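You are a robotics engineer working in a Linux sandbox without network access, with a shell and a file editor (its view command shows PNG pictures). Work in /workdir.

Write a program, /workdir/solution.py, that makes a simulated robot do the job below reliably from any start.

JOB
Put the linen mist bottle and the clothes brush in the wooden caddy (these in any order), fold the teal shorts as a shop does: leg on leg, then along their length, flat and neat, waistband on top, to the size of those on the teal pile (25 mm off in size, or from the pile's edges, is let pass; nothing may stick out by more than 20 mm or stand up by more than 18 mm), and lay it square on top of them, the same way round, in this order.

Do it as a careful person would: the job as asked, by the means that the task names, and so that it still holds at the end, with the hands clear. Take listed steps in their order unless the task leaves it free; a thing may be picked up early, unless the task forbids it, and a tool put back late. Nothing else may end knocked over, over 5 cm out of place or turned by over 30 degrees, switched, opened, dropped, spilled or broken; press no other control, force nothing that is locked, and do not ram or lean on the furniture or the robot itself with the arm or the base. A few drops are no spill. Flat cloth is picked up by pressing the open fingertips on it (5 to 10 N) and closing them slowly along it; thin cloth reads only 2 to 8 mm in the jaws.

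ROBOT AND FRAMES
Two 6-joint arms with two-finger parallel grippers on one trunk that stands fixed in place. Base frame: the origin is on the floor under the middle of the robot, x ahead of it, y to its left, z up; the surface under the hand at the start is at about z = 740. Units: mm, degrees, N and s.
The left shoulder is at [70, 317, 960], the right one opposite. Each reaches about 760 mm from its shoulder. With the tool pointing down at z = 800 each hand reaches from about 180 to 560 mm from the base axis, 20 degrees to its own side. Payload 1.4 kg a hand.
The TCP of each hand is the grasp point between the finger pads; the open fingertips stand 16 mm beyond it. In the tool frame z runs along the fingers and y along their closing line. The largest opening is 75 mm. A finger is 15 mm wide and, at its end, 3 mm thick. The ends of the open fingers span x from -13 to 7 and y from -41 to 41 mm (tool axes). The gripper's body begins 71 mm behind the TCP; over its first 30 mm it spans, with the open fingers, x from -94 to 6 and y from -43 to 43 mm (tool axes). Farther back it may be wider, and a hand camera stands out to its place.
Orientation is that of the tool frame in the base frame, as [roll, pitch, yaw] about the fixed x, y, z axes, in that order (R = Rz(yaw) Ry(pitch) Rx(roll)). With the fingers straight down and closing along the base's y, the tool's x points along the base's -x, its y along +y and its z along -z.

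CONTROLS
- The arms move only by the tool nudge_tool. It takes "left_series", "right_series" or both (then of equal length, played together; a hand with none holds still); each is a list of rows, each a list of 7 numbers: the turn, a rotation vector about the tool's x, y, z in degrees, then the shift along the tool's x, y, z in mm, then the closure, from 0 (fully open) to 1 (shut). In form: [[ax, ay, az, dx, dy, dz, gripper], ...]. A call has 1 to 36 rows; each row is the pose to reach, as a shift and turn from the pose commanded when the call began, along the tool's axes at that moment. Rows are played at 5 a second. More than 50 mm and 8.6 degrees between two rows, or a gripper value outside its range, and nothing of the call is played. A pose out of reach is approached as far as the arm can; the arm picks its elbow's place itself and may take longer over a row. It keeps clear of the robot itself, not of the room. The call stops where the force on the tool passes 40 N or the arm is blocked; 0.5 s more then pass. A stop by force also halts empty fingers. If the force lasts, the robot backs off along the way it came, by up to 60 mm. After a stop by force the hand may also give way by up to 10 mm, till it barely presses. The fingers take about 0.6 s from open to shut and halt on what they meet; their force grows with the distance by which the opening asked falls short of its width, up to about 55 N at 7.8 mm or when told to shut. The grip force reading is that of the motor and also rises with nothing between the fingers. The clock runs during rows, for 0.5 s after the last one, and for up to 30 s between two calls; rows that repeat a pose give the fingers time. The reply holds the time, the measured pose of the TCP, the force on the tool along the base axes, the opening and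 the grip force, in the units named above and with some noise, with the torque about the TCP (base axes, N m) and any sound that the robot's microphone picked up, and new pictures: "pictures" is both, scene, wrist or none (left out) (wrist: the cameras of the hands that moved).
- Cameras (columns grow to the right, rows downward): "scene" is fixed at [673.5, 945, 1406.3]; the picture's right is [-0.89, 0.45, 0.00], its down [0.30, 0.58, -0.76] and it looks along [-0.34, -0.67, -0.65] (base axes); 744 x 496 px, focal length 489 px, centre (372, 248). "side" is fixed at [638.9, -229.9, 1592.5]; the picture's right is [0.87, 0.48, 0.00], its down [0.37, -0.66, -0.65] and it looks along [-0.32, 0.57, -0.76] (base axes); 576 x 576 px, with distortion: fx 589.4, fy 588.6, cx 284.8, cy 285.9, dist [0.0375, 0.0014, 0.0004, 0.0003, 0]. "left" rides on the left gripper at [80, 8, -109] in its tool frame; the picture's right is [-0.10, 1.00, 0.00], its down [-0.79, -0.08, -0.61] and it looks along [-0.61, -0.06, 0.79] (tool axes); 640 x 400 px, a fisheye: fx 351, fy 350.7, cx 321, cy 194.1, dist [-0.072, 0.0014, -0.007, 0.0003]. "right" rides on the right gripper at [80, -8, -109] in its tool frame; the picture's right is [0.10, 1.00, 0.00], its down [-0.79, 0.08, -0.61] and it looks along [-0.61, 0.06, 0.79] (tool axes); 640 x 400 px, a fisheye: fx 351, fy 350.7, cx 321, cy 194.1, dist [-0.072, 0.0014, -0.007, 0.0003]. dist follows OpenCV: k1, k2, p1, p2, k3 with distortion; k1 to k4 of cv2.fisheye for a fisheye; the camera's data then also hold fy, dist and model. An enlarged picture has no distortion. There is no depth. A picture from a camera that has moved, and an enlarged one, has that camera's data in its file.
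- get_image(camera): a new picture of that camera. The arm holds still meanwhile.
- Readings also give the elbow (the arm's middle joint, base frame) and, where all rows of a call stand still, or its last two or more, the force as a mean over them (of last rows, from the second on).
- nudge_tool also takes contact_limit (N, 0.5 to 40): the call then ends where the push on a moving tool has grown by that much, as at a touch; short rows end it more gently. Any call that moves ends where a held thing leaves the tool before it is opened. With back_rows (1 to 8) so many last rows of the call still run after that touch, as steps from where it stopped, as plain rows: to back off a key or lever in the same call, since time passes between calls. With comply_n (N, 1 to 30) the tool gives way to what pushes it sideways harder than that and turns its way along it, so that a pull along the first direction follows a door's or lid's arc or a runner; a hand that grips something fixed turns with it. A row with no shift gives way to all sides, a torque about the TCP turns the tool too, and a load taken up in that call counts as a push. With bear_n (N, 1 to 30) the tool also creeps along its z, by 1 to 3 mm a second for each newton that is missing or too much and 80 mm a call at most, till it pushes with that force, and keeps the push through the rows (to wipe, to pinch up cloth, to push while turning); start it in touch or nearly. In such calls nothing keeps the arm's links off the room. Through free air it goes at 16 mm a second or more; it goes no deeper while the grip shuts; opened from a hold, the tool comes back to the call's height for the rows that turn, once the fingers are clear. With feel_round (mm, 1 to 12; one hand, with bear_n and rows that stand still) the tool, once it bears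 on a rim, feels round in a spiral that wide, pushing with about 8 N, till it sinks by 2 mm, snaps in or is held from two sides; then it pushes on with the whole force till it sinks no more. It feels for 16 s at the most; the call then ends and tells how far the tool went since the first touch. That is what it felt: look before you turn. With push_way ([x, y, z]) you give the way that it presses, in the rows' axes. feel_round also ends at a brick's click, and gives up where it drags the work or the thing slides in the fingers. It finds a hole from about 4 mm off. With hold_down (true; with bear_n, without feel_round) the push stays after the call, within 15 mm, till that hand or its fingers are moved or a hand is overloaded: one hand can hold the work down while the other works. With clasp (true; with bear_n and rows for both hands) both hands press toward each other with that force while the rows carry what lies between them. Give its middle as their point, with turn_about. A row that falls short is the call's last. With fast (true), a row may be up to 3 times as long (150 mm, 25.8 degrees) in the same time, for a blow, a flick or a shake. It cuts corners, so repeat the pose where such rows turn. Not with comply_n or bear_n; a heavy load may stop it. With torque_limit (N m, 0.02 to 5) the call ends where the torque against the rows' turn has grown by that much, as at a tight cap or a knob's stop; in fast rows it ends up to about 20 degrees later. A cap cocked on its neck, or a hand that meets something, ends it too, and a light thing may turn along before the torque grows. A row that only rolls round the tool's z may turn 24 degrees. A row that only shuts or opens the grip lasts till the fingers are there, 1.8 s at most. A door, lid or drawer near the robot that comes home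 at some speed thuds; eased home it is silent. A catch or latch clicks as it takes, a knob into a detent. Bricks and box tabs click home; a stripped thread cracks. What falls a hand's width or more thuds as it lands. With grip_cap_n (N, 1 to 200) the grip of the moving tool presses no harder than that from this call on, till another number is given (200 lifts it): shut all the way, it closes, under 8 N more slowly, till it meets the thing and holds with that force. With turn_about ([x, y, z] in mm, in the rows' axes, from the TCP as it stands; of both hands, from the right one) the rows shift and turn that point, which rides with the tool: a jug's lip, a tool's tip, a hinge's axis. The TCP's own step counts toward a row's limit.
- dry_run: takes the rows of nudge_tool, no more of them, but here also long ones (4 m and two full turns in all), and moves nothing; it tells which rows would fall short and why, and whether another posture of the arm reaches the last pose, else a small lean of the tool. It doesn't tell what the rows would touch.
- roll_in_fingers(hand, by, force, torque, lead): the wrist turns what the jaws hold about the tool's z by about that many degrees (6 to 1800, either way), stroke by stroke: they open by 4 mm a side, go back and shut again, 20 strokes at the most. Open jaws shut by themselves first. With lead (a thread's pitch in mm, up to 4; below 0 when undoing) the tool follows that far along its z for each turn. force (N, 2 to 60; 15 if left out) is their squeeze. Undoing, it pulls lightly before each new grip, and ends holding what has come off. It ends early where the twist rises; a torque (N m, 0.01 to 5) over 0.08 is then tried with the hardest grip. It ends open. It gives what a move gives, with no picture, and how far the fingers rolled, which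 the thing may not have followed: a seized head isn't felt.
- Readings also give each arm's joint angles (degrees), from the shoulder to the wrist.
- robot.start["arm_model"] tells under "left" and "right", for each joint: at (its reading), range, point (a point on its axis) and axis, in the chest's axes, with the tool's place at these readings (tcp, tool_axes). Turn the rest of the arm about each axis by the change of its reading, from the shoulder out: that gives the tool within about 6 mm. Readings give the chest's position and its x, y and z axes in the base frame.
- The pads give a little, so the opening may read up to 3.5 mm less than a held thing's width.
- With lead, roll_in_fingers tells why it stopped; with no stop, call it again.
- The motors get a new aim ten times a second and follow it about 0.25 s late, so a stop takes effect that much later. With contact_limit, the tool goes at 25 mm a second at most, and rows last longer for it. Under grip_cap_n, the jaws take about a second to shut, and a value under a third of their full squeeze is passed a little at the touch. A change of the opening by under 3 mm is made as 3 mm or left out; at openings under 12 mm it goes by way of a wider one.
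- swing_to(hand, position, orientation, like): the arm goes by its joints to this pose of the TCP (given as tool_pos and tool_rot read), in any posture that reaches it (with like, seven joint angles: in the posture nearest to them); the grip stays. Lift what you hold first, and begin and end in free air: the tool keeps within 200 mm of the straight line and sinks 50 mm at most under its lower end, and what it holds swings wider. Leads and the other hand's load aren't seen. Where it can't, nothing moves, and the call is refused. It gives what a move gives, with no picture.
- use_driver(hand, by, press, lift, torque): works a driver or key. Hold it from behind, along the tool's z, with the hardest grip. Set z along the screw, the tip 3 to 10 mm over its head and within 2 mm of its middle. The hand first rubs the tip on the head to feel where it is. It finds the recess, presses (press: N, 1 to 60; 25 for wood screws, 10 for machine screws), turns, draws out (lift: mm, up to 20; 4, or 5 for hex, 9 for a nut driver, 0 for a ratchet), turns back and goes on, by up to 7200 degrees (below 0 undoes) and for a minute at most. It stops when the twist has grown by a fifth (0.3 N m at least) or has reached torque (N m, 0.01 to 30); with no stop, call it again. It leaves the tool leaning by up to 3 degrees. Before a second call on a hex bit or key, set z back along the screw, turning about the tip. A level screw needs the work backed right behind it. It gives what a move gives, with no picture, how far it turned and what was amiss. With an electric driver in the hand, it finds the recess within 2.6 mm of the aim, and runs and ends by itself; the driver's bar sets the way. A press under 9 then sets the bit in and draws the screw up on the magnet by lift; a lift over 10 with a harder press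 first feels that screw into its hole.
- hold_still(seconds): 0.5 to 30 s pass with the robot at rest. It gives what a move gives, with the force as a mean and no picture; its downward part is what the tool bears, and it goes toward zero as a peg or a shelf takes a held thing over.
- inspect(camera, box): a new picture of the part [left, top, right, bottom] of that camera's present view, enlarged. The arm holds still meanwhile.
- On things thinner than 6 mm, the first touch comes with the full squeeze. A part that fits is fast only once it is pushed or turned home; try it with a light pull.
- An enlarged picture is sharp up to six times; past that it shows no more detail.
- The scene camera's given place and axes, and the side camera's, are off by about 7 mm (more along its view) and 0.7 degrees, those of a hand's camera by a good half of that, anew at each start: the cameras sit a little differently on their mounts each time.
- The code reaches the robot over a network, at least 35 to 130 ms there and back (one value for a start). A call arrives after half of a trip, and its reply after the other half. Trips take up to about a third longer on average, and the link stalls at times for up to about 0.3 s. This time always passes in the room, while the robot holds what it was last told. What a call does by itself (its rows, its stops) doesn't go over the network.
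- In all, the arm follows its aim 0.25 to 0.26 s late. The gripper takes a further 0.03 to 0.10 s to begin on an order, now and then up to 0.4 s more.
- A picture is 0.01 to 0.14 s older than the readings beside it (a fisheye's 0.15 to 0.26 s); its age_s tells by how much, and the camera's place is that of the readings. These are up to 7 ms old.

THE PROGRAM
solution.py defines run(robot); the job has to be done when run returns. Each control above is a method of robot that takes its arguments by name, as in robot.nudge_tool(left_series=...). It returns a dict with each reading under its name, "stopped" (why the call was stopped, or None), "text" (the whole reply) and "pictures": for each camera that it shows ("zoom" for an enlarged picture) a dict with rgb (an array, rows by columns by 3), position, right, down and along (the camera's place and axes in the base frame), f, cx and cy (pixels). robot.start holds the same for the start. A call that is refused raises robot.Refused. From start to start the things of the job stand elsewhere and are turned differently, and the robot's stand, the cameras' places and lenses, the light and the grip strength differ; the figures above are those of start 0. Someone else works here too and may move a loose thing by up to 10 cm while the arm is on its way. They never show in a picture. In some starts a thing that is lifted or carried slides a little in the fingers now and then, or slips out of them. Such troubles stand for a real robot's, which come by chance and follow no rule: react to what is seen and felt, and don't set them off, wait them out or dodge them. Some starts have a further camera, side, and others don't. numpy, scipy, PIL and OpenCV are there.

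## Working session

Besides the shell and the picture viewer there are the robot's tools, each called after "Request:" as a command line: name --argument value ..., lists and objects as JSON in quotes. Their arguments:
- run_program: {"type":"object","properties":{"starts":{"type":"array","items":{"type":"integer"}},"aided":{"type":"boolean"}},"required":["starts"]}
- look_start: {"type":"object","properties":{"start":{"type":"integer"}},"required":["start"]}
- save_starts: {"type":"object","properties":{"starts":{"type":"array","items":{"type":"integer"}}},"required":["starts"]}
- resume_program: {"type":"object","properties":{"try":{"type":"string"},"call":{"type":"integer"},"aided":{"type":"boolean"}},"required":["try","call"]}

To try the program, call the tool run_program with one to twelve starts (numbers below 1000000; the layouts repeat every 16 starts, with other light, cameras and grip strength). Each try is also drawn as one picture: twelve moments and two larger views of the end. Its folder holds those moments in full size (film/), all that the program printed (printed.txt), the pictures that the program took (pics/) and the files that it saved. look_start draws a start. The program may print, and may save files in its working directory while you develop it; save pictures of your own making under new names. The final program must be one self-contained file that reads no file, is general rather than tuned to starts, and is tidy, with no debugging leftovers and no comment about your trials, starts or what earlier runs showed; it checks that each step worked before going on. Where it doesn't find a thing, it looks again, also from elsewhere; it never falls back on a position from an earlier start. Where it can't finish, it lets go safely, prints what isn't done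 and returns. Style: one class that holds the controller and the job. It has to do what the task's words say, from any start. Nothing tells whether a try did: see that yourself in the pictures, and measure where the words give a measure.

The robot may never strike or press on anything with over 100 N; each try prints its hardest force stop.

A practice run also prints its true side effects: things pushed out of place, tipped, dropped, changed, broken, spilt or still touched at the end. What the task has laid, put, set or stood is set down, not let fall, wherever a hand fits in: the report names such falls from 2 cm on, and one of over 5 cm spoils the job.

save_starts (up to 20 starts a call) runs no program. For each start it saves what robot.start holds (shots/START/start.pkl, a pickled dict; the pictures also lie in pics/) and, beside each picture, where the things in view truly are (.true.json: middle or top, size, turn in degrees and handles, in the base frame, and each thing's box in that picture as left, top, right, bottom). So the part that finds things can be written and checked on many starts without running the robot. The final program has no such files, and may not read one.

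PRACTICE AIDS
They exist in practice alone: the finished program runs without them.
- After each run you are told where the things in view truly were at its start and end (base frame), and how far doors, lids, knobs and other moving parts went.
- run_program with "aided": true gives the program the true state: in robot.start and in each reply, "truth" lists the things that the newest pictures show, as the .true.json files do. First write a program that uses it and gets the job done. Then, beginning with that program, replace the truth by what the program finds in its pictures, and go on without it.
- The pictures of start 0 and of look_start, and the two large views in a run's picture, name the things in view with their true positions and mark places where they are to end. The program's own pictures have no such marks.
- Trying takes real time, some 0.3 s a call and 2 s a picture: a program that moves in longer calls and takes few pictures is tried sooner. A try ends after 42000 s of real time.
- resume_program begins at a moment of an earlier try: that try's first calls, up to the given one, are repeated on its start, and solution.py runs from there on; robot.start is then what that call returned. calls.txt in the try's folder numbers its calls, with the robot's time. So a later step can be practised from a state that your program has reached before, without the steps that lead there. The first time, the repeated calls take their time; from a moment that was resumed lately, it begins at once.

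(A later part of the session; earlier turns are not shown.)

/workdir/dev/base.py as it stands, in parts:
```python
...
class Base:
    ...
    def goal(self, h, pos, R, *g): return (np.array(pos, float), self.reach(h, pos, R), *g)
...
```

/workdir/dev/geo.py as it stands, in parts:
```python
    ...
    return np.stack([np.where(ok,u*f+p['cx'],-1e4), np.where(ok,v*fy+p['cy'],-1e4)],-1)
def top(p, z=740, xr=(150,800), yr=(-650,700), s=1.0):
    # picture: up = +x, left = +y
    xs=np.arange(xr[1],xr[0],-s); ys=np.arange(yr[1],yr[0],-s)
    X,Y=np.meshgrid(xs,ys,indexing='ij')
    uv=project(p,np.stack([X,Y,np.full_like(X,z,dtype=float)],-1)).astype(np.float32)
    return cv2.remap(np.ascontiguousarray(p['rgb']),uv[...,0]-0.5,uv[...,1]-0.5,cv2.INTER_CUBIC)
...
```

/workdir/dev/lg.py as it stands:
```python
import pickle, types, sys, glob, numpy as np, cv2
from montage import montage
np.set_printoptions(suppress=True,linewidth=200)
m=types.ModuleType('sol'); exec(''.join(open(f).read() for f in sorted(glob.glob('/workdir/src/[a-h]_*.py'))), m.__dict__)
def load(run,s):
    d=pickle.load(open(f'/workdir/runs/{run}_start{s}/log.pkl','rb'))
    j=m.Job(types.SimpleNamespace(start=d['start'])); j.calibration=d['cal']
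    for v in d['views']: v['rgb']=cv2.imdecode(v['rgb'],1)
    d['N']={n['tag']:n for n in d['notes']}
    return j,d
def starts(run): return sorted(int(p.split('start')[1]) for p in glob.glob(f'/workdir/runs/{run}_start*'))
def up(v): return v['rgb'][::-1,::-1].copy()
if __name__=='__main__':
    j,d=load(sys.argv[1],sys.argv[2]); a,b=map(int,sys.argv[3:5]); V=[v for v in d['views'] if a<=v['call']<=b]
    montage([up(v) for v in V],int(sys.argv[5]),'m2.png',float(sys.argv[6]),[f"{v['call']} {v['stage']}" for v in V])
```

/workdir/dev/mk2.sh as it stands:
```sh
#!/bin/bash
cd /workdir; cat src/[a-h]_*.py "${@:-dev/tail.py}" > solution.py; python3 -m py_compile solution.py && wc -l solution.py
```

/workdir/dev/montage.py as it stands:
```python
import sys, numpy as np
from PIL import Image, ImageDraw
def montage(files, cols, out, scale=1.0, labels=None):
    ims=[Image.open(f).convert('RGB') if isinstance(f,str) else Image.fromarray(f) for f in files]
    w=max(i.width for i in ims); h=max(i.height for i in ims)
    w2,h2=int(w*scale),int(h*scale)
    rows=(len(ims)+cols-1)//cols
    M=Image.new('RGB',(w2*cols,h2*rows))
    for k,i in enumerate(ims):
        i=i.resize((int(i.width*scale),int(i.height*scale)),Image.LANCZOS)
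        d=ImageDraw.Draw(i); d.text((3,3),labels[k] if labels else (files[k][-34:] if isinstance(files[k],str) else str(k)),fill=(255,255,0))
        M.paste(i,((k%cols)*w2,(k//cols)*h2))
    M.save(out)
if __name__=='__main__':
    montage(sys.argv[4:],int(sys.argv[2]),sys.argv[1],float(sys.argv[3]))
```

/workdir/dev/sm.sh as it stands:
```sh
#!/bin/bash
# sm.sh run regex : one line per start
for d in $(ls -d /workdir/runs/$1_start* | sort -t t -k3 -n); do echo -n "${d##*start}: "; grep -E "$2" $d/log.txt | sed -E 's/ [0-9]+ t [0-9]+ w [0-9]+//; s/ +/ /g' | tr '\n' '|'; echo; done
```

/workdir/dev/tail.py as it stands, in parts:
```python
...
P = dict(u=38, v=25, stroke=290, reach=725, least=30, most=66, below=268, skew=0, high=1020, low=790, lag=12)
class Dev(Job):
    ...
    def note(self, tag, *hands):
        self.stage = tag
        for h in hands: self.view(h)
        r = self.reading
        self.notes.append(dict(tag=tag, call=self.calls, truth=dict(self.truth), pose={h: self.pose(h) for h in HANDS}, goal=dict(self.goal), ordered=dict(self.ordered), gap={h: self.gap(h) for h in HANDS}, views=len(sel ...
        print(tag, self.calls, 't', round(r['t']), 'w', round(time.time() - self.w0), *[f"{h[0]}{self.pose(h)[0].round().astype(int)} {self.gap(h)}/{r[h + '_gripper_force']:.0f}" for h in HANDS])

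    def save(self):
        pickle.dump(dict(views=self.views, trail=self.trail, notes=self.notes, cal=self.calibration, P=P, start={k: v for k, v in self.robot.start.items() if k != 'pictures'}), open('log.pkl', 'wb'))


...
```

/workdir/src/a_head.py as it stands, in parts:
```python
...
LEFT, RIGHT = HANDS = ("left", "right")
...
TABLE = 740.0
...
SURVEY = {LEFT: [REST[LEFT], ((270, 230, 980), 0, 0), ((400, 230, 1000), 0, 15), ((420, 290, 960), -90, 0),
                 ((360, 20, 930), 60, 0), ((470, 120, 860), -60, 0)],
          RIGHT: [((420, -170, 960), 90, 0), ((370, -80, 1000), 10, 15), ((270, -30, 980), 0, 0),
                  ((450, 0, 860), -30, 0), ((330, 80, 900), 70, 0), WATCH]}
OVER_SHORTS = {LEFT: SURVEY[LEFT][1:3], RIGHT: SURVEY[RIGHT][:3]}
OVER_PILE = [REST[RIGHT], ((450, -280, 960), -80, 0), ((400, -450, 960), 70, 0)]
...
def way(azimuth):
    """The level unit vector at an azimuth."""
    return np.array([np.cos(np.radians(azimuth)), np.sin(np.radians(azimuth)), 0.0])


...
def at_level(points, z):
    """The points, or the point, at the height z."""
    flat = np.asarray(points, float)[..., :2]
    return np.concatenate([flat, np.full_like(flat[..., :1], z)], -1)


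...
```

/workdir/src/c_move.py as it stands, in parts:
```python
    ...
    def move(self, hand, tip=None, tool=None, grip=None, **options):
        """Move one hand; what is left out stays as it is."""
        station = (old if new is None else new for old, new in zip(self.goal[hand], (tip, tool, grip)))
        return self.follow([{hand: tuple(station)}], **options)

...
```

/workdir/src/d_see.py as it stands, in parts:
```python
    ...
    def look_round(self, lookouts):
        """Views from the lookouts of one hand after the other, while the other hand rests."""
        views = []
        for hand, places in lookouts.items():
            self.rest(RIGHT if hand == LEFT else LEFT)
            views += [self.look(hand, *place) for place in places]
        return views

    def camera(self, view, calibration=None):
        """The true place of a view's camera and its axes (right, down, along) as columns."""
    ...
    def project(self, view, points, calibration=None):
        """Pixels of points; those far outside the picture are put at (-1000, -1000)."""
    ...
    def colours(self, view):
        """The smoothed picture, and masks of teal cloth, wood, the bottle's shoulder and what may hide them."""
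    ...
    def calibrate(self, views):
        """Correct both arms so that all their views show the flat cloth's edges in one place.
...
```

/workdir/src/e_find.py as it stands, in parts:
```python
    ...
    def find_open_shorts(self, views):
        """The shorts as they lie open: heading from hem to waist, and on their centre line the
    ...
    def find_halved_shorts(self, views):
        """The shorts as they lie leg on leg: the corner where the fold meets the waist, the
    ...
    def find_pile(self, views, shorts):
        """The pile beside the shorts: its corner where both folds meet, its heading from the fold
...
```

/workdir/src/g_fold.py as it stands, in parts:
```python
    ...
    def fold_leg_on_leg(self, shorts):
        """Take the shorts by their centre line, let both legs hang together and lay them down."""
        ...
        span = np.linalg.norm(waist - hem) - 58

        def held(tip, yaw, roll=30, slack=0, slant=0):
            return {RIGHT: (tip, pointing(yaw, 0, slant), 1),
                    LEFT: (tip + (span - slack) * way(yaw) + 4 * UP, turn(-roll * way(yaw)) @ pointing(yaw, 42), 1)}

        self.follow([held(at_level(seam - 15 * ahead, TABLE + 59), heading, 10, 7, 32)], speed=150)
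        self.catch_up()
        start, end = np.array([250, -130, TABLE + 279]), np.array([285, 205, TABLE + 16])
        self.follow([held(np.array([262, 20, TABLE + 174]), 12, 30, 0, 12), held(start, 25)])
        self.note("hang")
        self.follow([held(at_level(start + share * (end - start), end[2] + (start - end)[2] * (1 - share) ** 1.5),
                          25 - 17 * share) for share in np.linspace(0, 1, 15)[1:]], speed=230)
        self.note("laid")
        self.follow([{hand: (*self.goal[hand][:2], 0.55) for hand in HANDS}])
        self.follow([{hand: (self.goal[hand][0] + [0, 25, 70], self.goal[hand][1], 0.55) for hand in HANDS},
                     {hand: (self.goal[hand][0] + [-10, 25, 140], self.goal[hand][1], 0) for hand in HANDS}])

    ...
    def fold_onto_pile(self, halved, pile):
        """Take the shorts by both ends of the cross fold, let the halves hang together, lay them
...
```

Request:
run_program --starts '[32,33,34,36,37,46]' --aided true

```text
start 32: the program ran to its end; ended at 319 s after 249 calls; force stops 0; side effects: none; picture: runs/042_start32/film.png
truly, at the start (base frame, mm): linen mist bottle middle [353.0, 447.0, 799.0], turned -89.0 degrees; wooden caddy top [592.0, 499.0, 746.0], turned -76.0 degrees; clothes brush middle [378.0, 565.0, 754.0], turned -31.0 degrees; teal shorts middle [458.0, 100.0, 743.0], its own corners (two of the hem, then the upper outer ends) [[220.0, 417.0, 746.0], [220.0, -217.0, 746.0], [700.0, -98.0, 747.0], [699.0, 295.0, 751.0]], the middle of its top edge [700.0, 100.0, 742.0], 100% lying open; wooden caddy middle [592.0, 499.0, 757.0], turned -76.0 degrees
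truly, at the end (base frame, mm): linen mist bottle middle [611.0, 532.0, 805.0], turned -93.0 degrees; wooden caddy top [592.0, 497.0, 746.0], turned -75.0 degrees; clothes brush middle [589.0, 467.0, 760.0], turned 13.0 degrees; teal shorts middle [538.0, -203.0, 768.0], its own corners (two of the hem, then the upper outer ends) [[463.0, -31.0, 744.0], [426.0, -126.0, 741.0], [668.0, -100.0, 752.0], [588.0, -132.0, 742.0]], the middle of its top edge [480.0, -102.0, 768.0], 23% lying open; folded teal shorts middle [556.0, -411.0, 764.0], turned -100.0 degrees; folded teal shorts middle [550.0, -414.0, 748.0], turned -102.0 degrees; wooden caddy middle [592.0, 497.0, 757.0], turned -75.0 degrees

start 33: the program ran to its end; ended at 323 s after 249 calls; force stops 0; side effects: none; picture: runs/042_start33/film.png
truly, at the start (base frame, mm): linen mist bottle middle [310.0, 467.0, 799.0], turned -114.0 degrees; wooden caddy top [531.0, 526.0, 746.0], turned -54.0 degrees; clothes brush middle [329.0, 539.0, 754.0], turned -16.0 degrees; teal shorts middle [458.0, 100.0, 743.0], its own corners (two of the hem, then the upper outer ends) [[220.0, 417.0, 746.0], [220.0, -217.0, 746.0], [700.0, -98.0, 747.0], [699.0, 295.0, 751.0]], the middle of its top edge [700.0, 100.0, 742.0], 100% lying open; wooden caddy middle [531.0, 526.0, 757.0], turned -54.0 degrees
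truly, at the end (base frame, mm): linen mist bottle middle [543.0, 568.0, 805.0], turned -118.0 degrees; wooden caddy top [532.0, 524.0, 746.0], turned -54.0 degrees; clothes brush middle [542.0, 495.0, 760.0], turned 37.0 degrees; teal shorts middle [465.0, -208.0, 769.0], its own corners (two of the hem, then the upper outer ends) [[412.0, -54.0, 742.0], [377.0, -146.0, 741.0], [605.0, -116.0, 750.0], [535.0, -143.0, 741.0]], the middle of its top edge [417.0, -87.0, 749.0], 22% lying open; folded teal shorts middle [463.0, -419.0, 764.0], turned -80.0 degrees; folded teal shorts middle [460.0, -425.0, 748.0], turned -83.0 degrees; wooden caddy middle [532.0, 524.0, 757.0], turned -54.0 degrees

start 34: the program ran to its end; ended at 317 s after 250 calls; force stops 0; side effects: none; picture: runs/042_start34/film.png
truly, at the start (base frame, mm): linen mist bottle middle [288.0, 453.0, 799.0], turned -79.0 degrees; wooden caddy top [581.0, 505.0, 746.0], turned -92.0 degrees; clothes brush middle [392.0, 534.0, 754.0], turned 22.0 degrees; teal shorts middle [458.0, 100.0, 743.0], its own corners (two of the hem, then the upper outer ends) [[220.0, 417.0, 746.0], [220.0, -217.0, 746.0], [700.0, -98.0, 747.0], [699.0, 295.0, 751.0]], the middle of its top edge [700.0, 100.0, 742.0], 100% lying open; wooden caddy middle [581.0, 505.0, 757.0], turned -92.0 degrees
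truly, at the end (base frame, mm): linen mist bottle middle [616.0, 526.0, 805.0], turned -60.0 degrees; wooden caddy top [581.0, 505.0, 746.0], turned -92.0 degrees; clothes brush middle [582.0, 480.0, 760.0], turned -3.0 degrees; teal shorts middle [424.0, -204.0, 767.0], its own corners (two of the hem, then the upper outer ends) [[381.0, -65.0, 742.0], [345.0, -156.0, 741.0], [563.0, -122.0, 767.0], [536.0, -121.0, 741.0]], the middle of its top edge [384.0, -64.0, 754.0], 23% lying open; folded teal shorts middle [405.0, -413.0, 764.0], turned -84.0 degrees; folded teal shorts middle [399.0, -423.0, 748.0], turned -87.0 degrees; wooden caddy middle [581.0, 505.0, 757.0], turned -92.0 degrees

start 36: the program ran to its end; ended at 332 s after 249 calls; force stops 0; side effects: none; picture: runs/042_start36/film.png
truly, at the start (base frame, mm): linen mist bottle middle [400.0, 465.0, 799.0], turned -82.0 degrees; wooden caddy top [556.0, 512.0, 746.0], turned -114.0 degrees; clothes brush middle [377.0, 578.0, 754.0], turned 20.0 degrees; teal shorts middle [458.0, 100.0, 743.0], its own corners (two of the hem, then the upper outer ends) [[220.0, 417.0, 746.0], [220.0, -217.0, 746.0], [700.0, -98.0, 747.0], [699.0, 295.0, 751.0]], the middle of its top edge [700.0, 100.0, 742.0], 100% lying open; wooden caddy middle [556.0, 512.0, 757.0], turned -114.0 degrees
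truly, at the end (base frame, mm): linen mist bottle middle [596.0, 519.0, 805.0], turned -85.0 degrees; wooden caddy top [555.0, 510.0, 746.0], turned -113.0 degrees; clothes brush middle [536.0, 485.0, 760.0], turned -23.0 degrees; teal shorts middle [495.0, -146.0, 762.0], its own corners (two of the hem, then the upper outer ends) [[431.0, -1.0, 741.0], [406.0, -80.0, 743.0], [573.0, 3.0, 760.0], [526.0, 0.0, 741.0]], the middle of its top edge [389.0, -43.0, 764.0], 24% lying open; folded teal shorts middle [560.0, -383.0, 764.0], turned -76.0 degrees; folded teal shorts middle [556.0, -387.0, 748.0], turned -78.0 degrees; wooden caddy middle [555.0, 510.0, 757.0], turned -113.0 degrees

start 37: the program ran to its end; ended at 313 s after 250 calls; force stops 0; side effects: none; picture: runs/042_start37/film.png
truly, at the start (base frame, mm): linen mist bottle middle [456.0, 432.0, 799.0], turned -91.0 degrees; wooden caddy top [592.0, 512.0, 746.0], turned -68.0 degrees; clothes brush middle [263.0, 469.0, 754.0], turned -16.0 degrees; teal shorts middle [458.0, 100.0, 743.0], its own corners (two of the hem, then the upper outer ends) [[220.0, 417.0, 746.0], [220.0, -217.0, 746.0], [700.0, -98.0, 747.0], [699.0, 295.0, 751.0]], the middle of its top edge [700.0, 100.0, 742.0], 100% lying open; wooden caddy middle [592.0, 512.0, 757.0], turned -68.0 degrees
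truly, at the end (base frame, mm): linen mist bottle middle [618.0, 558.0, 805.0], turned -86.0 degrees; wooden caddy top [592.0, 512.0, 746.0], turned -67.0 degrees; clothes brush middle [593.0, 482.0, 760.0], turned 22.0 degrees; teal shorts middle [519.0, -283.0, 770.0], its own corners (two of the hem, then the upper outer ends) [[505.0, -145.0, 741.0], [508.0, -536.0, 774.0], [641.0, -434.0, 778.0], [694.0, -145.0, 745.0]], the middle of its top edge [651.0, -237.0, 771.0], 41% lying open; folded teal shorts middle [497.0, -414.0, 764.0], turned -99.0 degrees; folded teal shorts middle [491.0, -417.0, 748.0], turned -102.0 degrees; wooden caddy middle [592.0, 512.0, 757.0], turned -67.0 degrees

start 46: the program ran to its end; ended at 323 s after 249 calls; force stops 0; side effects: none; picture: runs/042_start46/film.png
truly, at the start (base frame, mm): linen mist bottle middle [365.0, 466.0, 799.0], turned -116.0 degrees; wooden caddy top [563.0, 515.0, 746.0], turned -88.0 degrees; clothes brush middle [352.0, 582.0, 754.0], turned 23.0 degrees; teal shorts middle [458.0, 100.0, 743.0], its own corners (two of the hem, then the upper outer ends) [[220.0, 417.0, 746.0], [220.0, -217.0, 746.0], [700.0, -98.0, 747.0], [699.0, 295.0, 751.0]], the middle of its top edge [700.0, 100.0, 742.0], 100% lying open; wooden caddy middle [563.0, 515.0, 757.0], turned -88.0 degrees
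truly, at the end (base frame, mm): linen mist bottle middle [596.0, 539.0, 805.0], turned -120.0 degrees; wooden caddy top [562.0, 513.0, 746.0], turned -88.0 degrees; clothes brush middle [559.0, 487.0, 760.0], turned 5.0 degrees; teal shorts middle [534.0, -261.0, 771.0], its own corners (two of the hem, then the upper outer ends) [[451.0, -130.0, 741.0], [516.0, -497.0, 781.0], [695.0, -386.0, 777.0], [657.0, -72.0, 743.0]], the middle of its top edge [671.0, -193.0, 753.0], 37% lying open; folded teal shorts middle [561.0, -406.0, 764.0], turned -104.0 degrees; folded teal shorts middle [561.0, -402.0, 748.0], turned -109.0 degrees; wooden caddy middle [562.0, 513.0, 757.0], turned -88.0 degrees
```

```bash
cd /workdir; dev/sm.sh 042 "^(seam|waist|laid |halved [\[]|plan|edges|hang2|  SHORT|  REFUSED)" | cut -c1-620; cd dev; cat > t11.py <<'EOF'
from lg import *
run=sys.argv[1]; ims=[];lab=[]
for s in starts(run):
    j,d=load(run,s); n=d['N']['halved']; V=d['views'][n['views']-5:n['views']]
    ims.append(top(j,V,746,190,790,-120,380)); lab.append(str(s))
    t=n['truth']['teal shorts'][0]; print(s,t['own_corners'],t['neck'],t['top_z'])
montage(ims,3,'m2.png',1,lab)
EOF
cat >> lg.py <<'EOF'
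def top(j,V,z,x0,x1,y0,y1,org=None,head=0,sc=1):
    "top view, x up, y left; best view per pixel"
    X,Y=np.meshgrid(np.arange(x1,x0,-1/sc),np.arange(y1,y0,-1/sc),indexing='ij')
    G=(0 if org is None else m.at_level(org,0))+X[...,None]*m.way(head)+Y[...,None]*m.way(head+90); G[...,2]=z
    out=np.zeros((*X.shape,3),np.uint8); best=np.full(X.shape,1e9)
    for v in V:
        px=j.project(v,G); im=cv2.remap(v['rgb'],px,None,cv2.INTER_LINEAR)
        ok=cv2.remap((~j.colours(v)['wood'][1]|j.colours(v)['teal'][0]|(v['rgb'].max(-1)>100)).astype(np.uint8),px,None,cv2.INTER_NEAREST)>0
        c=j.camera(v)[0]; dd=np.linalg.norm((G-c)[...,:2],axis=-1)/(c[2]-z)+100*~ok
        k=dd<best; out[k]=im[k]; best[k]=dd[k]
    return out
EOF
python3 - <<'EOF'
s=open('lg.py').read()
a=s.index("if __name__"); b=s.index("def top(")
open('lg.py','w').write(s[:a]+s[b:]+s[a:b])
EOF
python3 t11.py 042
```

```text
32: seam l[455 99 819] 3.8/55 r[294 107 766] 3.5/55|waist l[677 98 745] 4.9/55 r[293 107 765] 3.5/55|laid l[690 259 763] 4.9/55 r[290 204 756] 3.5/55| SHORT 166 laid right row 4 (row 4: the arm would meet the other arm; short by 26.0 mm and 2.0 degrees)|halved [717. 276. 0.] 3.7 [-9. -6.] [487. 297.]|edges l[449 234 744] 8.4/47 r[466 12 741] 0.0/38|plan [ 476. -267. 0.] -9.0 57 [ 434. -332. 0.] span 223 width 269|hang2 l[ 586 -87 1014] 3.8/22 r[ 776 -208 1012] 0.0/39|
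33: seam l[454 100 821] 3.8/58 r[294 106 767] 3.4/57|waist l[680 95 744] 4.9/58 r[294 106 767] 3.4/58|laid l[694 258 761] 4.8/58 r[289 204 758] 3.5/58|halved [719. 278. 0.] 2.8 [-7. -4.] [483. 302.]|edges l[450 243 743] 3.1/58 r[462 16 741] 1.6/2|plan [ 343. -310. 0.] 11.3 41 [ 343. -310. 0.] span 227 width 271|hang2 l[ 557 -114 1012] 3.2/58 r[ 710 -288 1019] 0.0/45|
34: seam l[456 99 820] 3.8/54 r[294 104 767] 3.5/53|waist l[680 100 746] 4.8/53 r[294 104 766] 3.5/53|laid l[690 256 761] 4.8/53 r[294 206 759] 3.5/53|halved [717. 281. 0.] 3.0 [-6. -3.] [483. 309.]|edges l[448 242 745] 4.2/18 r[461 10 743] 0.0/41|plan [ 290. -294. 0.] 6.2 36 [ 290. -294. 0.] span 233 width 279|hang2 l[ 520 -119 1016] 3.8/16 r[ 659 -312 1023] 0.0/41|
36: seam l[453 101 821] 3.9/23 r[291 108 767] 3.6/58|waist l[674 95 744] 4.8/58 r[291 108 767] 3.6/58|laid l[695 259 765] 4.8/58 r[288 204 757] 3.6/58|halved [714. 276. 0.] 2.9 [-7. -3.] [474. 303.]|edges l[446 238 744] 4.2/21 r[456 11 742] 0.0/44|plan [ 429. -282. 0.] 14.9 63 [ 429. -282. 0.] span 227 width 272| SHORT 203 edges right row 20 (row 20: the arm is stretched; short by 10.0 mm and 3.0 degrees)|hang2 l[ 551 -8 1012] 3.6/20 r[ 741 -117 1019] 0.0/44|
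37: seam l[455 98 821] 4.2/53 r[291 105 766] 4.2/11|waist l[680 93 744] 5.0/53 r[291 105 766] 4.2/11|laid l[696 261 764] 4.8/54 r[287 203 758] 4.2/11|halved [718. 281. 0.] 2.8 [-19. -2.] [474. 315.]|edges l[452 242 747] 3.9/15 r[458 14 745] 2.0/53|plan [ 414. -272. 0.] -8.0 34 [ 414. -272. 0.] span 228 width 281|hang2 l[ 651 -110 1015] 3.9/15 r[ 779 -295 1021] 2.0/53|
46: seam l[453 99 821] 4.0/60 r[292 105 766] 3.5/60|waist l[673 95 740] 5.0/60 r[291 106 766] 3.5/60|laid l[692 260 764] 4.5/60 r[290 204 759] 3.5/61|halved [715. 282. 0.] 2.1 [-19. -2.] [477. 304.]|edges l[447 247 744] 3.2/60 r[454 28 750] 2.2/60|plan [ 506. -245. 0.] -16.7 49 [ 428. -336. 0.] span 219 width 273|hang2 l[ 614 -114 1019] 3.2/60 r[ 780 -256 1015] 2.2/60|
32 [[246.0, 35.0, 741.0], [262.0, -51.0, 746.0], [733.0, 90.0, 745.0], [685.0, 171.0, 741.0]] [721.0, 280.0, 745.0] 765.0
33 [[248.0, 39.0, 742.0], [262.0, -48.0, 747.0], [735.0, 88.0, 744.0], [684.0, 177.0, 741.0]] [726.0, 278.0, 745.0] 764.0
34 [[252.0, 1.0, 741.0], [257.0, -52.0, 745.0], [731.0, 80.0, 743.0], [714.0, 123.0, 741.0]] [722.0, 275.0, 749.0] 768.0
36 [[262.0, 6.0, 741.0], [267.0, -52.0, 747.0], [739.0, 86.0, 744.0], [695.0, 168.0, 741.0]] [723.0, 281.0, 747.0] 764.0
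37 [[264.0, -29.0, 741.0], [269.0, -55.0, 755.0], [740.0, 92.0, 761.0], [731.0, 100.0, 742.0]] [727.0, 284.0, 749.0] 766.0
46 [[252.0, -15.0, 741.0], [263.0, -38.0, 761.0], [738.0, 89.0, 759.0], [726.0, 98.0, 742.0]] [728.0, 284.0, 745.0] 768.0
```

View /workdir/dev/m2.png

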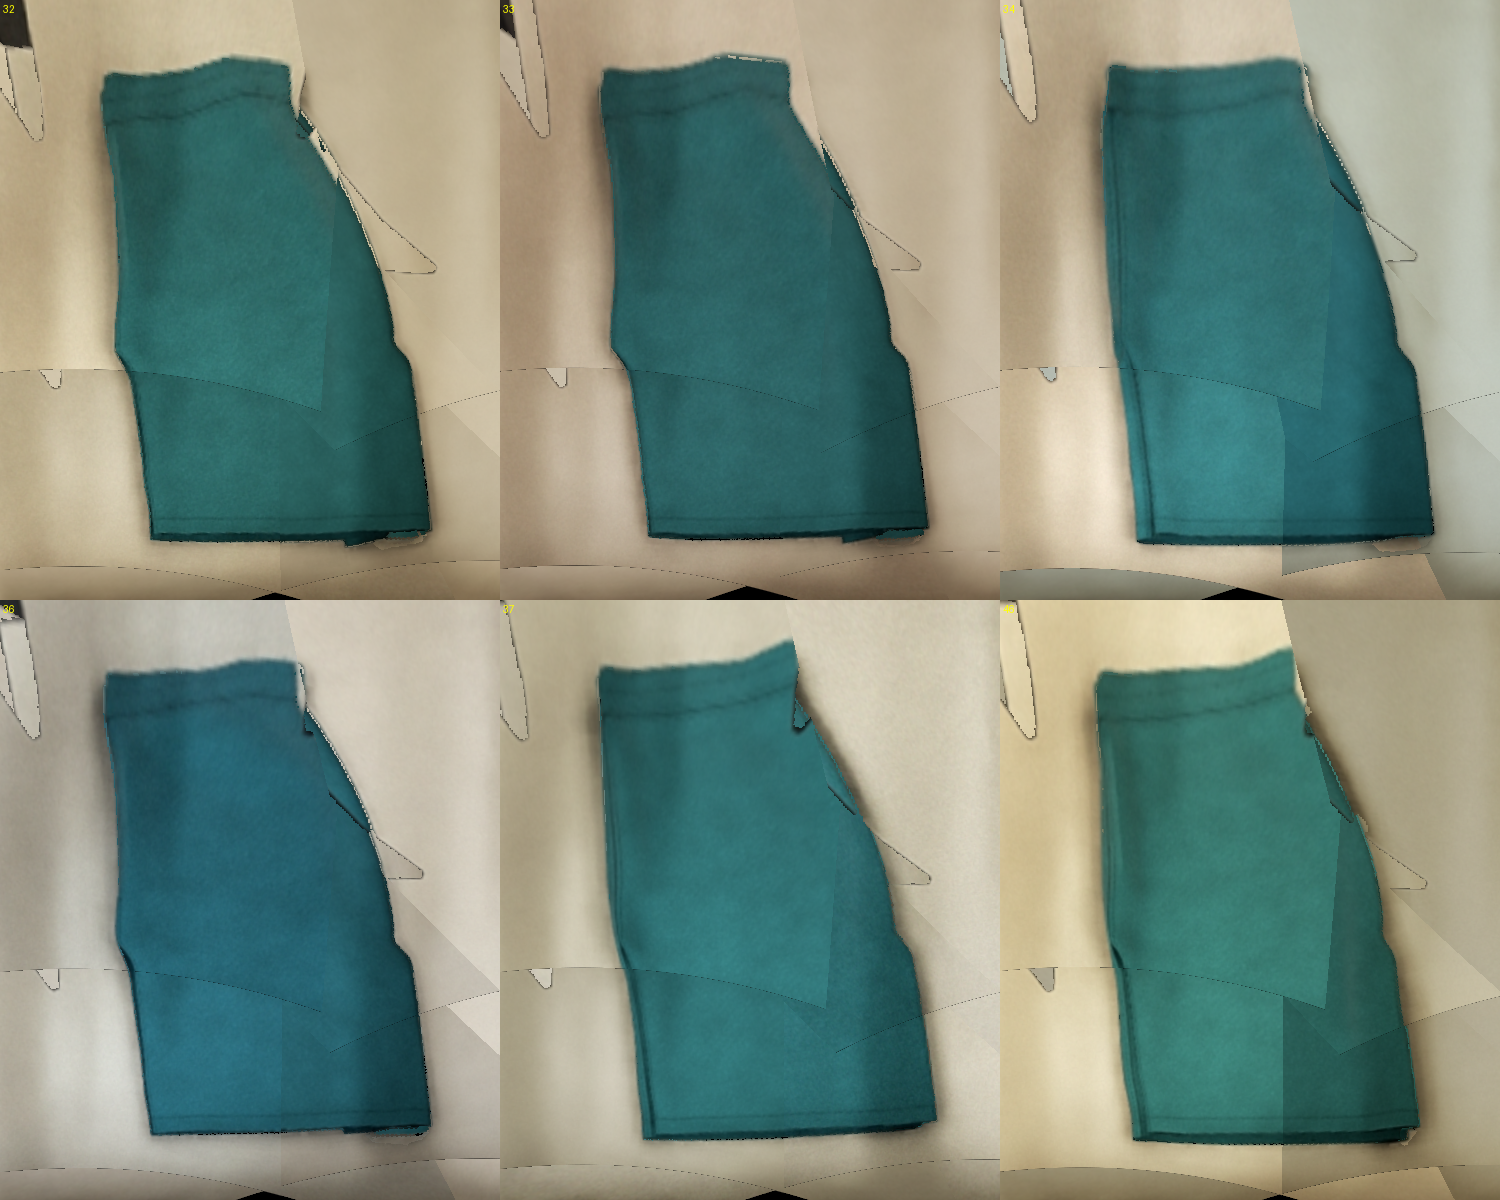

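```bash
cd /workdir; cat dev/f7.py dev/g1.py | cut -c1-260; ls runs/042_start32/film; grep -E "^(hang|laid) " runs/042_start32/log.txt; sed -n 160,167p runs/042_start32/calls.txt
```

```text
def run(robot):
    j = Base(robot)
    j.go(L, [660, 100, 775], orient(0, 42), 0.25); j.pinch(L); j.wall()
    def at(P, th, z, sep=405, roll=-30, rr=0):
        P = np.r_[P, z]
        return {L: j.goal(L, P+sep*u2(th), rotm(u2(th), roll)@orient(th, 42)), R_: j.goal(R_, P, rotm(u2(th), rr)@orient(th, 0))}
    j.both(at([280, 100], 0, 815, 398, -10, 10), pictures='both'); j.show('lift'); j.sync()
    j.both(at([262, 20], 12, 930), speed=200); j.show('lift'); j.sync()
    j.both(at([250, -130], 25, 1035), speed=200, pictures='both'); j.show('lift'); j.sync(); j.pic('side'); j.wall()
    G = [at(np.array([250, -130])+s*np.array([35, 335]), 25-17*s, 772+263*(1-s)**1.5) for s in np.linspace(0, 1, 15)[1:]]
    j.play({h: [(*g[h], 1) for g in G[:7]] for h in (L, R_)}, pictures='scene'); j.pic('side')
    j.play({h: [(*g[h], 1) for g in G[7:]] for h in (L, R_)}, pictures='scene'); j.show('lay')
    j.both({h: (*j.cmd[h], 0.55) for h in (L, R_)}, n=2)
    j.both({h: (j.cmd[h][0]+[0, 25, 70],) for h in (L, R_)})
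    j.swing(R_, [300, -300, 950], orient(0)); j.swing(L, [250, 450, 950], orient(0))
    j.pic('scene'); j.shorts(); j.pic('side')
    j.wall()
def run(robot):
    j = Base(robot)
    a = np.array([462, 266, 0.]); b = np.array([462, -7, 0.]); n = u2(90); Z = np.array([0, 0, 1.])
    RL = orient(0, 10, -90); RR = orient(0, 10, 90)
    j.swing(L, a+830*Z, RL); j.swing(R_, *j.goal(R_, b+830*Z, RR))
    j.both({L: j.tip(L, a-7*n+765*Z, RL, 0.33), R_: j.tip(R_, b+7*n+768*Z, RR, 0.33)}, pictures='wrist')
    j.pinch(L, sweep=-1); j.pinch(R_, sweep=1)
    j.pic(L); j.pic(R_); j.wall()
    tl, tr = [j.pose(h)[0]+16*j.pose(h)[1][:, 2] for h in (L, R_)]; print(tl, tr)
    sep = tl[1]-tr[1]; inset = 266-tl[1]
    def at(P, th, z, lean=60, roll=0):
        P = np.r_[P[:2], z]; v = u2(th+90); Q = rotm(v, -roll)
        return {L: j.tip(L, P, Q@orient(th, lean, th-90)), R_: j.tip(R_, P-sep*v, Q@orient(th, 10, th+90))}
    j.both(at(tl, 0, 820, 35), pictures='both'); j.show('lift'); j.sync()
    C = np.array([387, -262, 0.]); u = u2(14); v = u2(104)
    j.both(at([540, 100], 5, 980), speed=200)
    j.both(at(C+245*u+(110-inset)*v, 14, 1060), speed=200, pictures='both'); j.show('lift'); j.sync(); j.pic('side'); j.wall()
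    G = [at(C+(245-233*s)*u+(110*(1-s)**1.5-inset)*v, 14, 790+270*(1-s)**1.2, 60, 20*s) for s in np.linspace(0, 1, 15)[1:]]
    j.play({h: [(*g[h], 1) for g in G[:7]] for h in (L, R_)}, pictures='both')
    j.play({h: [(*g[h], 1) for g in G[7:]] for h in (L, R_)}, pictures='both'); j.show('lay')
    j.both({h: (*j.cmd[h], 0.75) for h in (L, R_)}, n=2)
    j.both({L: (j.cmd[L][0]+55*v+15*Z,), R_: (j.cmd[R_][0]-20*v+40*Z,)}, speed=100)
    j.go(L, j.cmd[L][0]+60*v+80*Z)
    j.swing(L, [250, 400, 950], orient(0)); j.go(R_, j.cmd[R_][0]+60*Z-40*u)
    j.swing(R_, *j.goal(R_, [500, -400, 1020], orient(14, 0))); j.pic(R_)
    j.swing(R_, *j.goal(R_, [330, -400, 950], orient(14, 10))); j.pic(R_)
    j.pic('scene'); j.shorts(); j.wall()
00_0s.png
01_17s.png
02_43s.png
03_64s.png
04_83s.png
05_106s.png
06_126s.png
07_159s.png
08_188s.png
09_222s.png
10_277s.png
11_319s.png
hang 163 t 205 w 936 l[ 624   43 1026] 4.9/55 r[ 254 -125 1019] 3.5/55
laid 164 t 209 w 1008 l[690 259 763] 4.9/55 r[290 204 756] 3.5/55
160 201.5 s hold_still
161 201.5 s get_image
162 202.8 s nudge_tool
163 205.2 s nudge_tool
164 208.8 s nudge_tool
165 209.8 s nudge_tool
166 211.2 s nudge_tool
167 212.9 s swing_to
```

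```bash
cd /workdir && python3 - <<'EOF'
p='src/g_fold.py'; s=open(p).read()
s=s.replace("start, end = np.array([250, -130, TABLE + 279]), np.array([285, 205, TABLE + 16])","start, end = np.array([250, P[\"y1\"], TABLE + P[\"h1\"]]), np.array([285, 205, TABLE + 16])")
s=s.replace('''        self.note("hang")
''','''        self.reading = self.robot.hold_still(seconds=P["wait"])
        self.note("hang")
''')
s=s.replace("(1 - share) ** 1.5)","(1 - share) ** P[\"e1\"])").replace("np.linspace(0, 1, 15)[1:]], speed=230)\n        self.note(\"laid\")","np.linspace(0, 1, 17)[1:]], speed=230)\n        self.note(\"laid\")")
s=s.replace('''{hand: (self.goal[hand][0] + [-10, 25, 140], self.goal[hand][1], 0) for hand in HANDS}])''','''{hand: (self.goal[hand][0] + [-10, 25 if hand == LEFT else -25, 140], self.goal[hand][1], 0)
                      for hand in HANDS}])''')
open(p,'w').write(s)
p='dev/tail.py'; s=open(p).read()
s=s.replace("lag=12)","lag=12, y1=-165, h1=315, e1=1.15, wait=1.0)\nSTART = int(os.getcwd().split('start')[-1]) if 'start' in os.getcwd() else 0")
s=s.replace('''    def save(self):''','''    def tell(self):
        t = self.truth['teal shorts'][0]; print('TRUE', np.round(t['own_corners']).astype(int).tolist(), t['neck'], t['top_z'])

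    def save(self):''')
open(p,'w').write(s)
EOF
cat > dev/x5.py <<'EOF'

def work(self):
    P.update([dict(h1=315, e1=1.0), dict(h1=315, e1=1.3), dict(h1=335, e1=1.15, y1=-180)][START % 3])
    views = self.look_round(SURVEY); self.calibrate(views)
    self.fold_leg_on_leg(self.find_open_shorts(views))
    halved = self.find_halved_shorts(self.look_round(OVER_SHORTS))
    self.note("halved"); self.tell()
    print("halved", halved[0].round(), round(halved[1], 1), halved[2].min(0).round(), halved[2].max(0).round())
    pile = self.find_pile(self.look_round({RIGHT: OVER_PILE}), halved[0])
    print("pile", np.round(np.hstack(pile)))
    self.note("pile")
    self.fold_onto_pile(halved, pile)
    self.move(RIGHT, grip=0)
    self.look_round({RIGHT: OVER_PILE})
    self.note("released"); self.tell()
Dev.work = work
EOF
dev/mk2.sh dev/tail.py dev/x5.py
```

```text
982 solution.py
```

Request:
run_program --starts '[1,2,4,5,9,12]' --aided true

```text
start 1: the program ran to its end; ended at 168 s after 126 calls; force stops 0; side effects: none; picture: runs/043_start1/film.png
truly, at the start (base frame, mm): linen mist bottle middle [310.0, 467.0, 799.0], turned -114.0 degrees; wooden caddy top [531.0, 526.0, 746.0], turned -54.0 degrees; clothes brush middle [329.0, 539.0, 754.0], turned -16.0 degrees; teal shorts middle [458.0, 100.0, 743.0], its own corners (two of the hem, then the upper outer ends) [[220.0, 417.0, 746.0], [220.0, -217.0, 746.0], [700.0, -98.0, 747.0], [699.0, 295.0, 751.0]], the middle of its top edge [700.0, 100.0, 742.0], 100% lying open; wooden caddy middle [531.0, 526.0, 757.0], turned -54.0 degrees
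truly, at the end (base frame, mm): linen mist bottle middle [310.0, 467.0, 799.0], turned -114.0 degrees; wooden caddy top [531.0, 526.0, 746.0], turned -54.0 degrees; clothes brush middle [329.0, 539.0, 754.0], turned -16.0 degrees; teal shorts middle [450.0, -299.0, 772.0], its own corners (two of the hem, then the upper outer ends) [[425.0, -128.0, 741.0], [522.0, -527.0, 774.0], [610.0, -413.0, 777.0], [599.0, -147.0, 744.0]], the middle of its top edge [568.0, -221.0, 776.0], 43% lying open; folded teal shorts middle [463.0, -418.0, 764.0], turned -80.0 degrees; folded teal shorts middle [460.0, -425.0, 748.0], turned -83.0 degrees; wooden caddy middle [531.0, 526.0, 757.0], turned -54.0 degrees

start 2: the program ran to its end; ended at 153 s after 126 calls; force stops 0; side effects: none; picture: runs/043_start2/film.png
truly, at the start (base frame, mm): linen mist bottle middle [288.0, 453.0, 799.0], turned -79.0 degrees; wooden caddy top [581.0, 505.0, 746.0], turned -92.0 degrees; clothes brush middle [392.0, 534.0, 754.0], turned 22.0 degrees; teal shorts middle [458.0, 100.0, 743.0], its own corners (two of the hem, then the upper outer ends) [[220.0, 417.0, 746.0], [220.0, -217.0, 746.0], [700.0, -98.0, 747.0], [699.0, 295.0, 751.0]], the middle of its top edge [700.0, 100.0, 742.0], 100% lying open; wooden caddy middle [581.0, 505.0, 757.0], turned -92.0 degrees
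truly, at the end (base frame, mm): linen mist bottle middle [288.0, 453.0, 799.0], turned -79.0 degrees; wooden caddy top [581.0, 505.0, 746.0], turned -92.0 degrees; clothes brush middle [392.0, 534.0, 754.0], turned 22.0 degrees; teal shorts middle [420.0, -201.0, 767.0], its own corners (two of the hem, then the upper outer ends) [[371.0, -48.0, 741.0], [548.0, -197.0, 746.0], [545.0, -194.0, 741.0], [565.0, -123.0, 751.0]], the middle of its top edge [445.0, -93.0, 781.0], 27% lying open; folded teal shorts middle [405.0, -412.0, 764.0], turned -84.0 degrees; folded teal shorts middle [399.0, -423.0, 748.0], turned -87.0 degrees; wooden caddy middle [581.0, 505.0, 757.0], turned -92.0 degrees

start 4: the program ran to its end; ended at 161 s after 126 calls; force stops 0; side effects: none; picture: runs/043_start4/film.png
truly, at the start (base frame, mm): linen mist bottle middle [400.0, 465.0, 799.0], turned -82.0 degrees; wooden caddy top [556.0, 512.0, 746.0], turned -114.0 degrees; clothes brush middle [377.0, 578.0, 754.0], turned 20.0 degrees; teal shorts middle [458.0, 100.0, 743.0], its own corners (two of the hem, then the upper outer ends) [[220.0, 417.0, 746.0], [220.0, -217.0, 746.0], [700.0, -98.0, 747.0], [699.0, 295.0, 751.0]], the middle of its top edge [700.0, 100.0, 742.0], 100% lying open; wooden caddy middle [556.0, 512.0, 757.0], turned -114.0 degrees
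truly, at the end (base frame, mm): linen mist bottle middle [400.0, 465.0, 799.0], turned -82.0 degrees; wooden caddy top [556.0, 512.0, 746.0], turned -114.0 degrees; clothes brush middle [377.0, 578.0, 754.0], turned 20.0 degrees; teal shorts middle [500.0, -148.0, 763.0], its own corners (two of the hem, then the upper outer ends) [[411.0, -175.0, 742.0], [419.0, -175.0, 741.0], [555.0, 10.0, 755.0], [531.0, 8.0, 742.0]], the middle of its top edge [374.0, -59.0, 751.0], 20% lying open; folded teal shorts middle [560.0, -383.0, 764.0], turned -75.0 degrees; folded teal shorts middle [556.0, -387.0, 748.0], turned -78.0 degrees; wooden caddy middle [556.0, 512.0, 757.0], turned -114.0 degrees

start 5: the program ran to its end; ended at 165 s after 126 calls; force stops 0; side effects: none; picture: runs/043_start5/film.png
truly, at the start (base frame, mm): linen mist bottle middle [456.0, 432.0, 799.0], turned -91.0 degrees; wooden caddy top [592.0, 512.0, 746.0], turned -68.0 degrees; clothes brush middle [263.0, 469.0, 754.0], turned -16.0 degrees; teal shorts middle [458.0, 100.0, 743.0], its own corners (two of the hem, then the upper outer ends) [[220.0, 417.0, 746.0], [220.0, -217.0, 746.0], [700.0, -98.0, 747.0], [699.0, 295.0, 751.0]], the middle of its top edge [700.0, 100.0, 742.0], 100% lying open; wooden caddy middle [592.0, 512.0, 757.0], turned -68.0 degrees
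truly, at the end (base frame, mm): linen mist bottle middle [456.0, 432.0, 799.0], turned -91.0 degrees; wooden caddy top [592.0, 512.0, 746.0], turned -68.0 degrees; clothes brush middle [263.0, 469.0, 754.0], turned -16.0 degrees; teal shorts middle [526.0, -239.0, 765.0], its own corners (two of the hem, then the upper outer ends) [[490.0, 10.0, 742.0], [663.0, -426.0, 754.0], [711.0, -285.0, 744.0], [613.0, -67.0, 744.0]], the middle of its top edge [605.0, -118.0, 762.0], 42% lying open; folded teal shorts middle [497.0, -414.0, 764.0], turned -99.0 degrees; folded teal shorts middle [492.0, -417.0, 748.0], turned -102.0 degrees; wooden caddy middle [592.0, 512.0, 757.0], turned -68.0 degrees

start 9: the program ran to its end; ended at 158 s after 126 calls; force stops 0; side effects: none; picture: runs/043_start9/film.png
truly, at the start (base frame, mm): linen mist bottle middle [380.0, 464.0, 799.0], turned -88.0 degrees; wooden caddy top [541.0, 495.0, 746.0], turned -97.0 degrees; clothes brush middle [281.0, 529.0, 754.0], turned -15.0 degrees; teal shorts middle [458.0, 100.0, 743.0], its own corners (two of the hem, then the upper outer ends) [[220.0, 417.0, 746.0], [220.0, -217.0, 746.0], [700.0, -98.0, 747.0], [699.0, 295.0, 751.0]], the middle of its top edge [700.0, 100.0, 742.0], 100% lying open; wooden caddy middle [541.0, 495.0, 757.0], turned -97.0 degrees
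truly, at the end (base frame, mm): linen mist bottle middle [380.0, 464.0, 799.0], turned -88.0 degrees; wooden caddy top [541.0, 495.0, 746.0], turned -97.0 degrees; clothes brush middle [281.0, 529.0, 754.0], turned -15.0 degrees; teal shorts middle [445.0, -189.0, 763.0], its own corners (two of the hem, then the upper outer ends) [[361.0, -97.0, 741.0], [358.0, -113.0, 742.0], [588.0, -113.0, 763.0], [574.0, -103.0, 747.0]], the middle of its top edge [403.0, -66.0, 784.0], 21% lying open; folded teal shorts middle [457.0, -409.0, 764.0], turned -78.0 degrees; folded teal shorts middle [455.0, -415.0, 748.0], turned -81.0 degrees; wooden caddy middle [541.0, 495.0, 757.0], turned -97.0 degrees

start 12: the program ran to its end; ended at 159 s after 126 calls; force stops 0; side effects: none; picture: runs/043_start12/film.png
truly, at the start (base frame, mm): linen mist bottle middle [367.0, 458.0, 799.0], turned -115.0 degrees; wooden caddy top [535.0, 533.0, 746.0], turned -56.0 degrees; clothes brush middle [363.0, 571.0, 754.0], turned -24.0 degrees; teal shorts middle [458.0, 100.0, 743.0], its own corners (two of the hem, then the upper outer ends) [[220.0, 417.0, 746.0], [220.0, -217.0, 746.0], [700.0, -98.0, 747.0], [699.0, 295.0, 751.0]], the middle of its top edge [700.0, 100.0, 742.0], 100% lying open; wooden caddy middle [535.0, 533.0, 757.0], turned -56.0 degrees
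truly, at the end (base frame, mm): linen mist bottle middle [367.0, 458.0, 799.0], turned -115.0 degrees; wooden caddy top [535.0, 533.0, 746.0], turned -56.0 degrees; clothes brush middle [363.0, 571.0, 754.0], turned -24.0 degrees; teal shorts middle [532.0, -159.0, 767.0], its own corners (two of the hem, then the upper outer ends) [[444.0, -84.0, 742.0], [461.0, -115.0, 741.0], [650.0, -41.0, 756.0], [637.0, -45.0, 741.0]], the middle of its top edge [458.0, -57.0, 757.0], 19% lying open; folded teal shorts middle [528.0, -382.0, 764.0], turned -83.0 degrees; folded teal shorts middle [523.0, -391.0, 748.0], turned -86.0 degrees; wooden caddy middle [535.0, 533.0, 757.0], turned -56.0 degrees
```

```bash
cd /workdir; dev/sm.sh 043 "^(seam|TRUE|plan|edges|hang2|  SHORT|  REFUSED)" | cut -c1-620
```

```text
1: seam l[454 99 819] 4.5/17 r[294 102 767] 3.5/58|TRUE [[259, -42, 742], [269, -54, 747], [740, 93, 762], [733, 96, 746]] [724.0, 280.0, 751.0] 765.0|edges l[451 239 744] 8.0/50 r[464 13 742] 2.8/12|plan [ 344. -311. 0.] 11.1 41 [ 344. -311. 0.] span 226 width 274|hang2 l[ 559 -119 1019] 3.5/59 r[ 706 -291 1020] 2.4/10|TRUE [[425, -128, 741], [522, -527, 774], [610, -413, 777], [599, -147, 744]] [568.0, -221.0, 776.0] 813.0|
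2: seam l[457 99 821] 3.8/53 r[294 104 766] 3.6/53|TRUE [[251, -23, 741], [261, -53, 744], [732, 87, 761], [722, 90, 742]] [724.0, 277.0, 746.0] 763.0|edges l[448 241 748] 3.8/53 r[460 10 744] 1.4/54|plan [ 290. -294. 0.] 5.8 36 [ 290. -294. 0.] span 231 width 277|hang2 l[ 518 -116 1016] 3.5/53 r[ 658 -310 1023] 0.0/41|TRUE [[371, -48, 741], [548, -197, 746], [545, -194, 741], [565, -123, 751]] [445.0, -93.0, 781.0] 812.0|
4: seam l[454 98 819] 4.2/58 r[292 106 767] 3.4/58|TRUE [[268, -44, 741], [265, -57, 745], [740, 79, 752], [729, 104, 741]] [724.0, 274.0, 755.0] 759.0|edges l[450 239 745] 6.5/32 r[463 4 742] 0.0/44|plan [ 428. -282. 0.] 14.9 67 [ 428. -282. 0.] span 235 width 281|hang2 l[ 533 -12 1014] 4.2/58 r[ 756 -106 1022] 0.0/45|TRUE [[411, -175, 742], [419, -175, 741], [555, 10, 755], [531, 8, 742]] [374.0, -59.0, 751.0] 817.0|
5: seam l[452 98 820] 6.3/18 r[293 106 768] 3.6/53|TRUE [[257, -26, 741], [262, -55, 747], [735, 83, 758], [724, 99, 742]] [722.0, 279.0, 752.0] 767.0|edges l[446 243 743] 3.6/53 r[455 9 742] 3.7/17|plan [ 416. -272. 0.] -8.1 58 [ 416. -272. 0.] span 234 width 280|hang2 l[ 567 -25 1018] 3.2/53 r[ 765 -149 1022] 1.9/7|TRUE [[490, 10, 742], [663, -426, 754], [711, -285, 744], [613, -67, 744]] [605.0, -118.0, 762.0] 819.0|
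9: seam l[458 101 819] 4.1/53 r[295 107 766] 3.5/53| SHORT 64 laid right row 2 (row 2: the arm would meet the other arm; short by 33.0 mm and 4.0 degrees)|TRUE [[252, -41, 741], [254, -55, 744], [730, 78, 754], [724, 100, 747]] [716.0, 273.0, 759.0] 760.0|edges l[455 243 745] 6.6/29 r[463 4 740] 0.0/39|plan [ 334. -301. 0.] 12.5 43 [ 334. -301. 0.] span 239 width 283|hang2 l[ 542 -102 1014] 4.6/53 r[ 708 -280 1021] 0.0/39|TRUE [[361, -97, 741], [358, -113, 742], [588, -113, 763], [574, -103, 747]] [403.0, -66.0, 784.0] 808.0|
12: seam l[451 99 821] 4.3/55 r[292 105 765] 3.6/55|TRUE [[250, -28, 742], [264, -51, 745], [735, 85, 766], [726, 96, 746]] [728.0, 277.0, 753.0] 766.0|edges l[447 242 746] 6.3/28 r[454 11 742] 0.0/42|plan [ 412. -265. 0.] 7.8 38 [ 412. -265. 0.] span 231 width 280|hang2 l[ 636 -83 1015] 4.0/55 r[ 782 -269 1021] 0.0/43|TRUE [[444, -84, 742], [461, -115, 741], [650, -41, 756], [637, -45, 741]] [458.0, -57.0, 757.0] 817.0|
```

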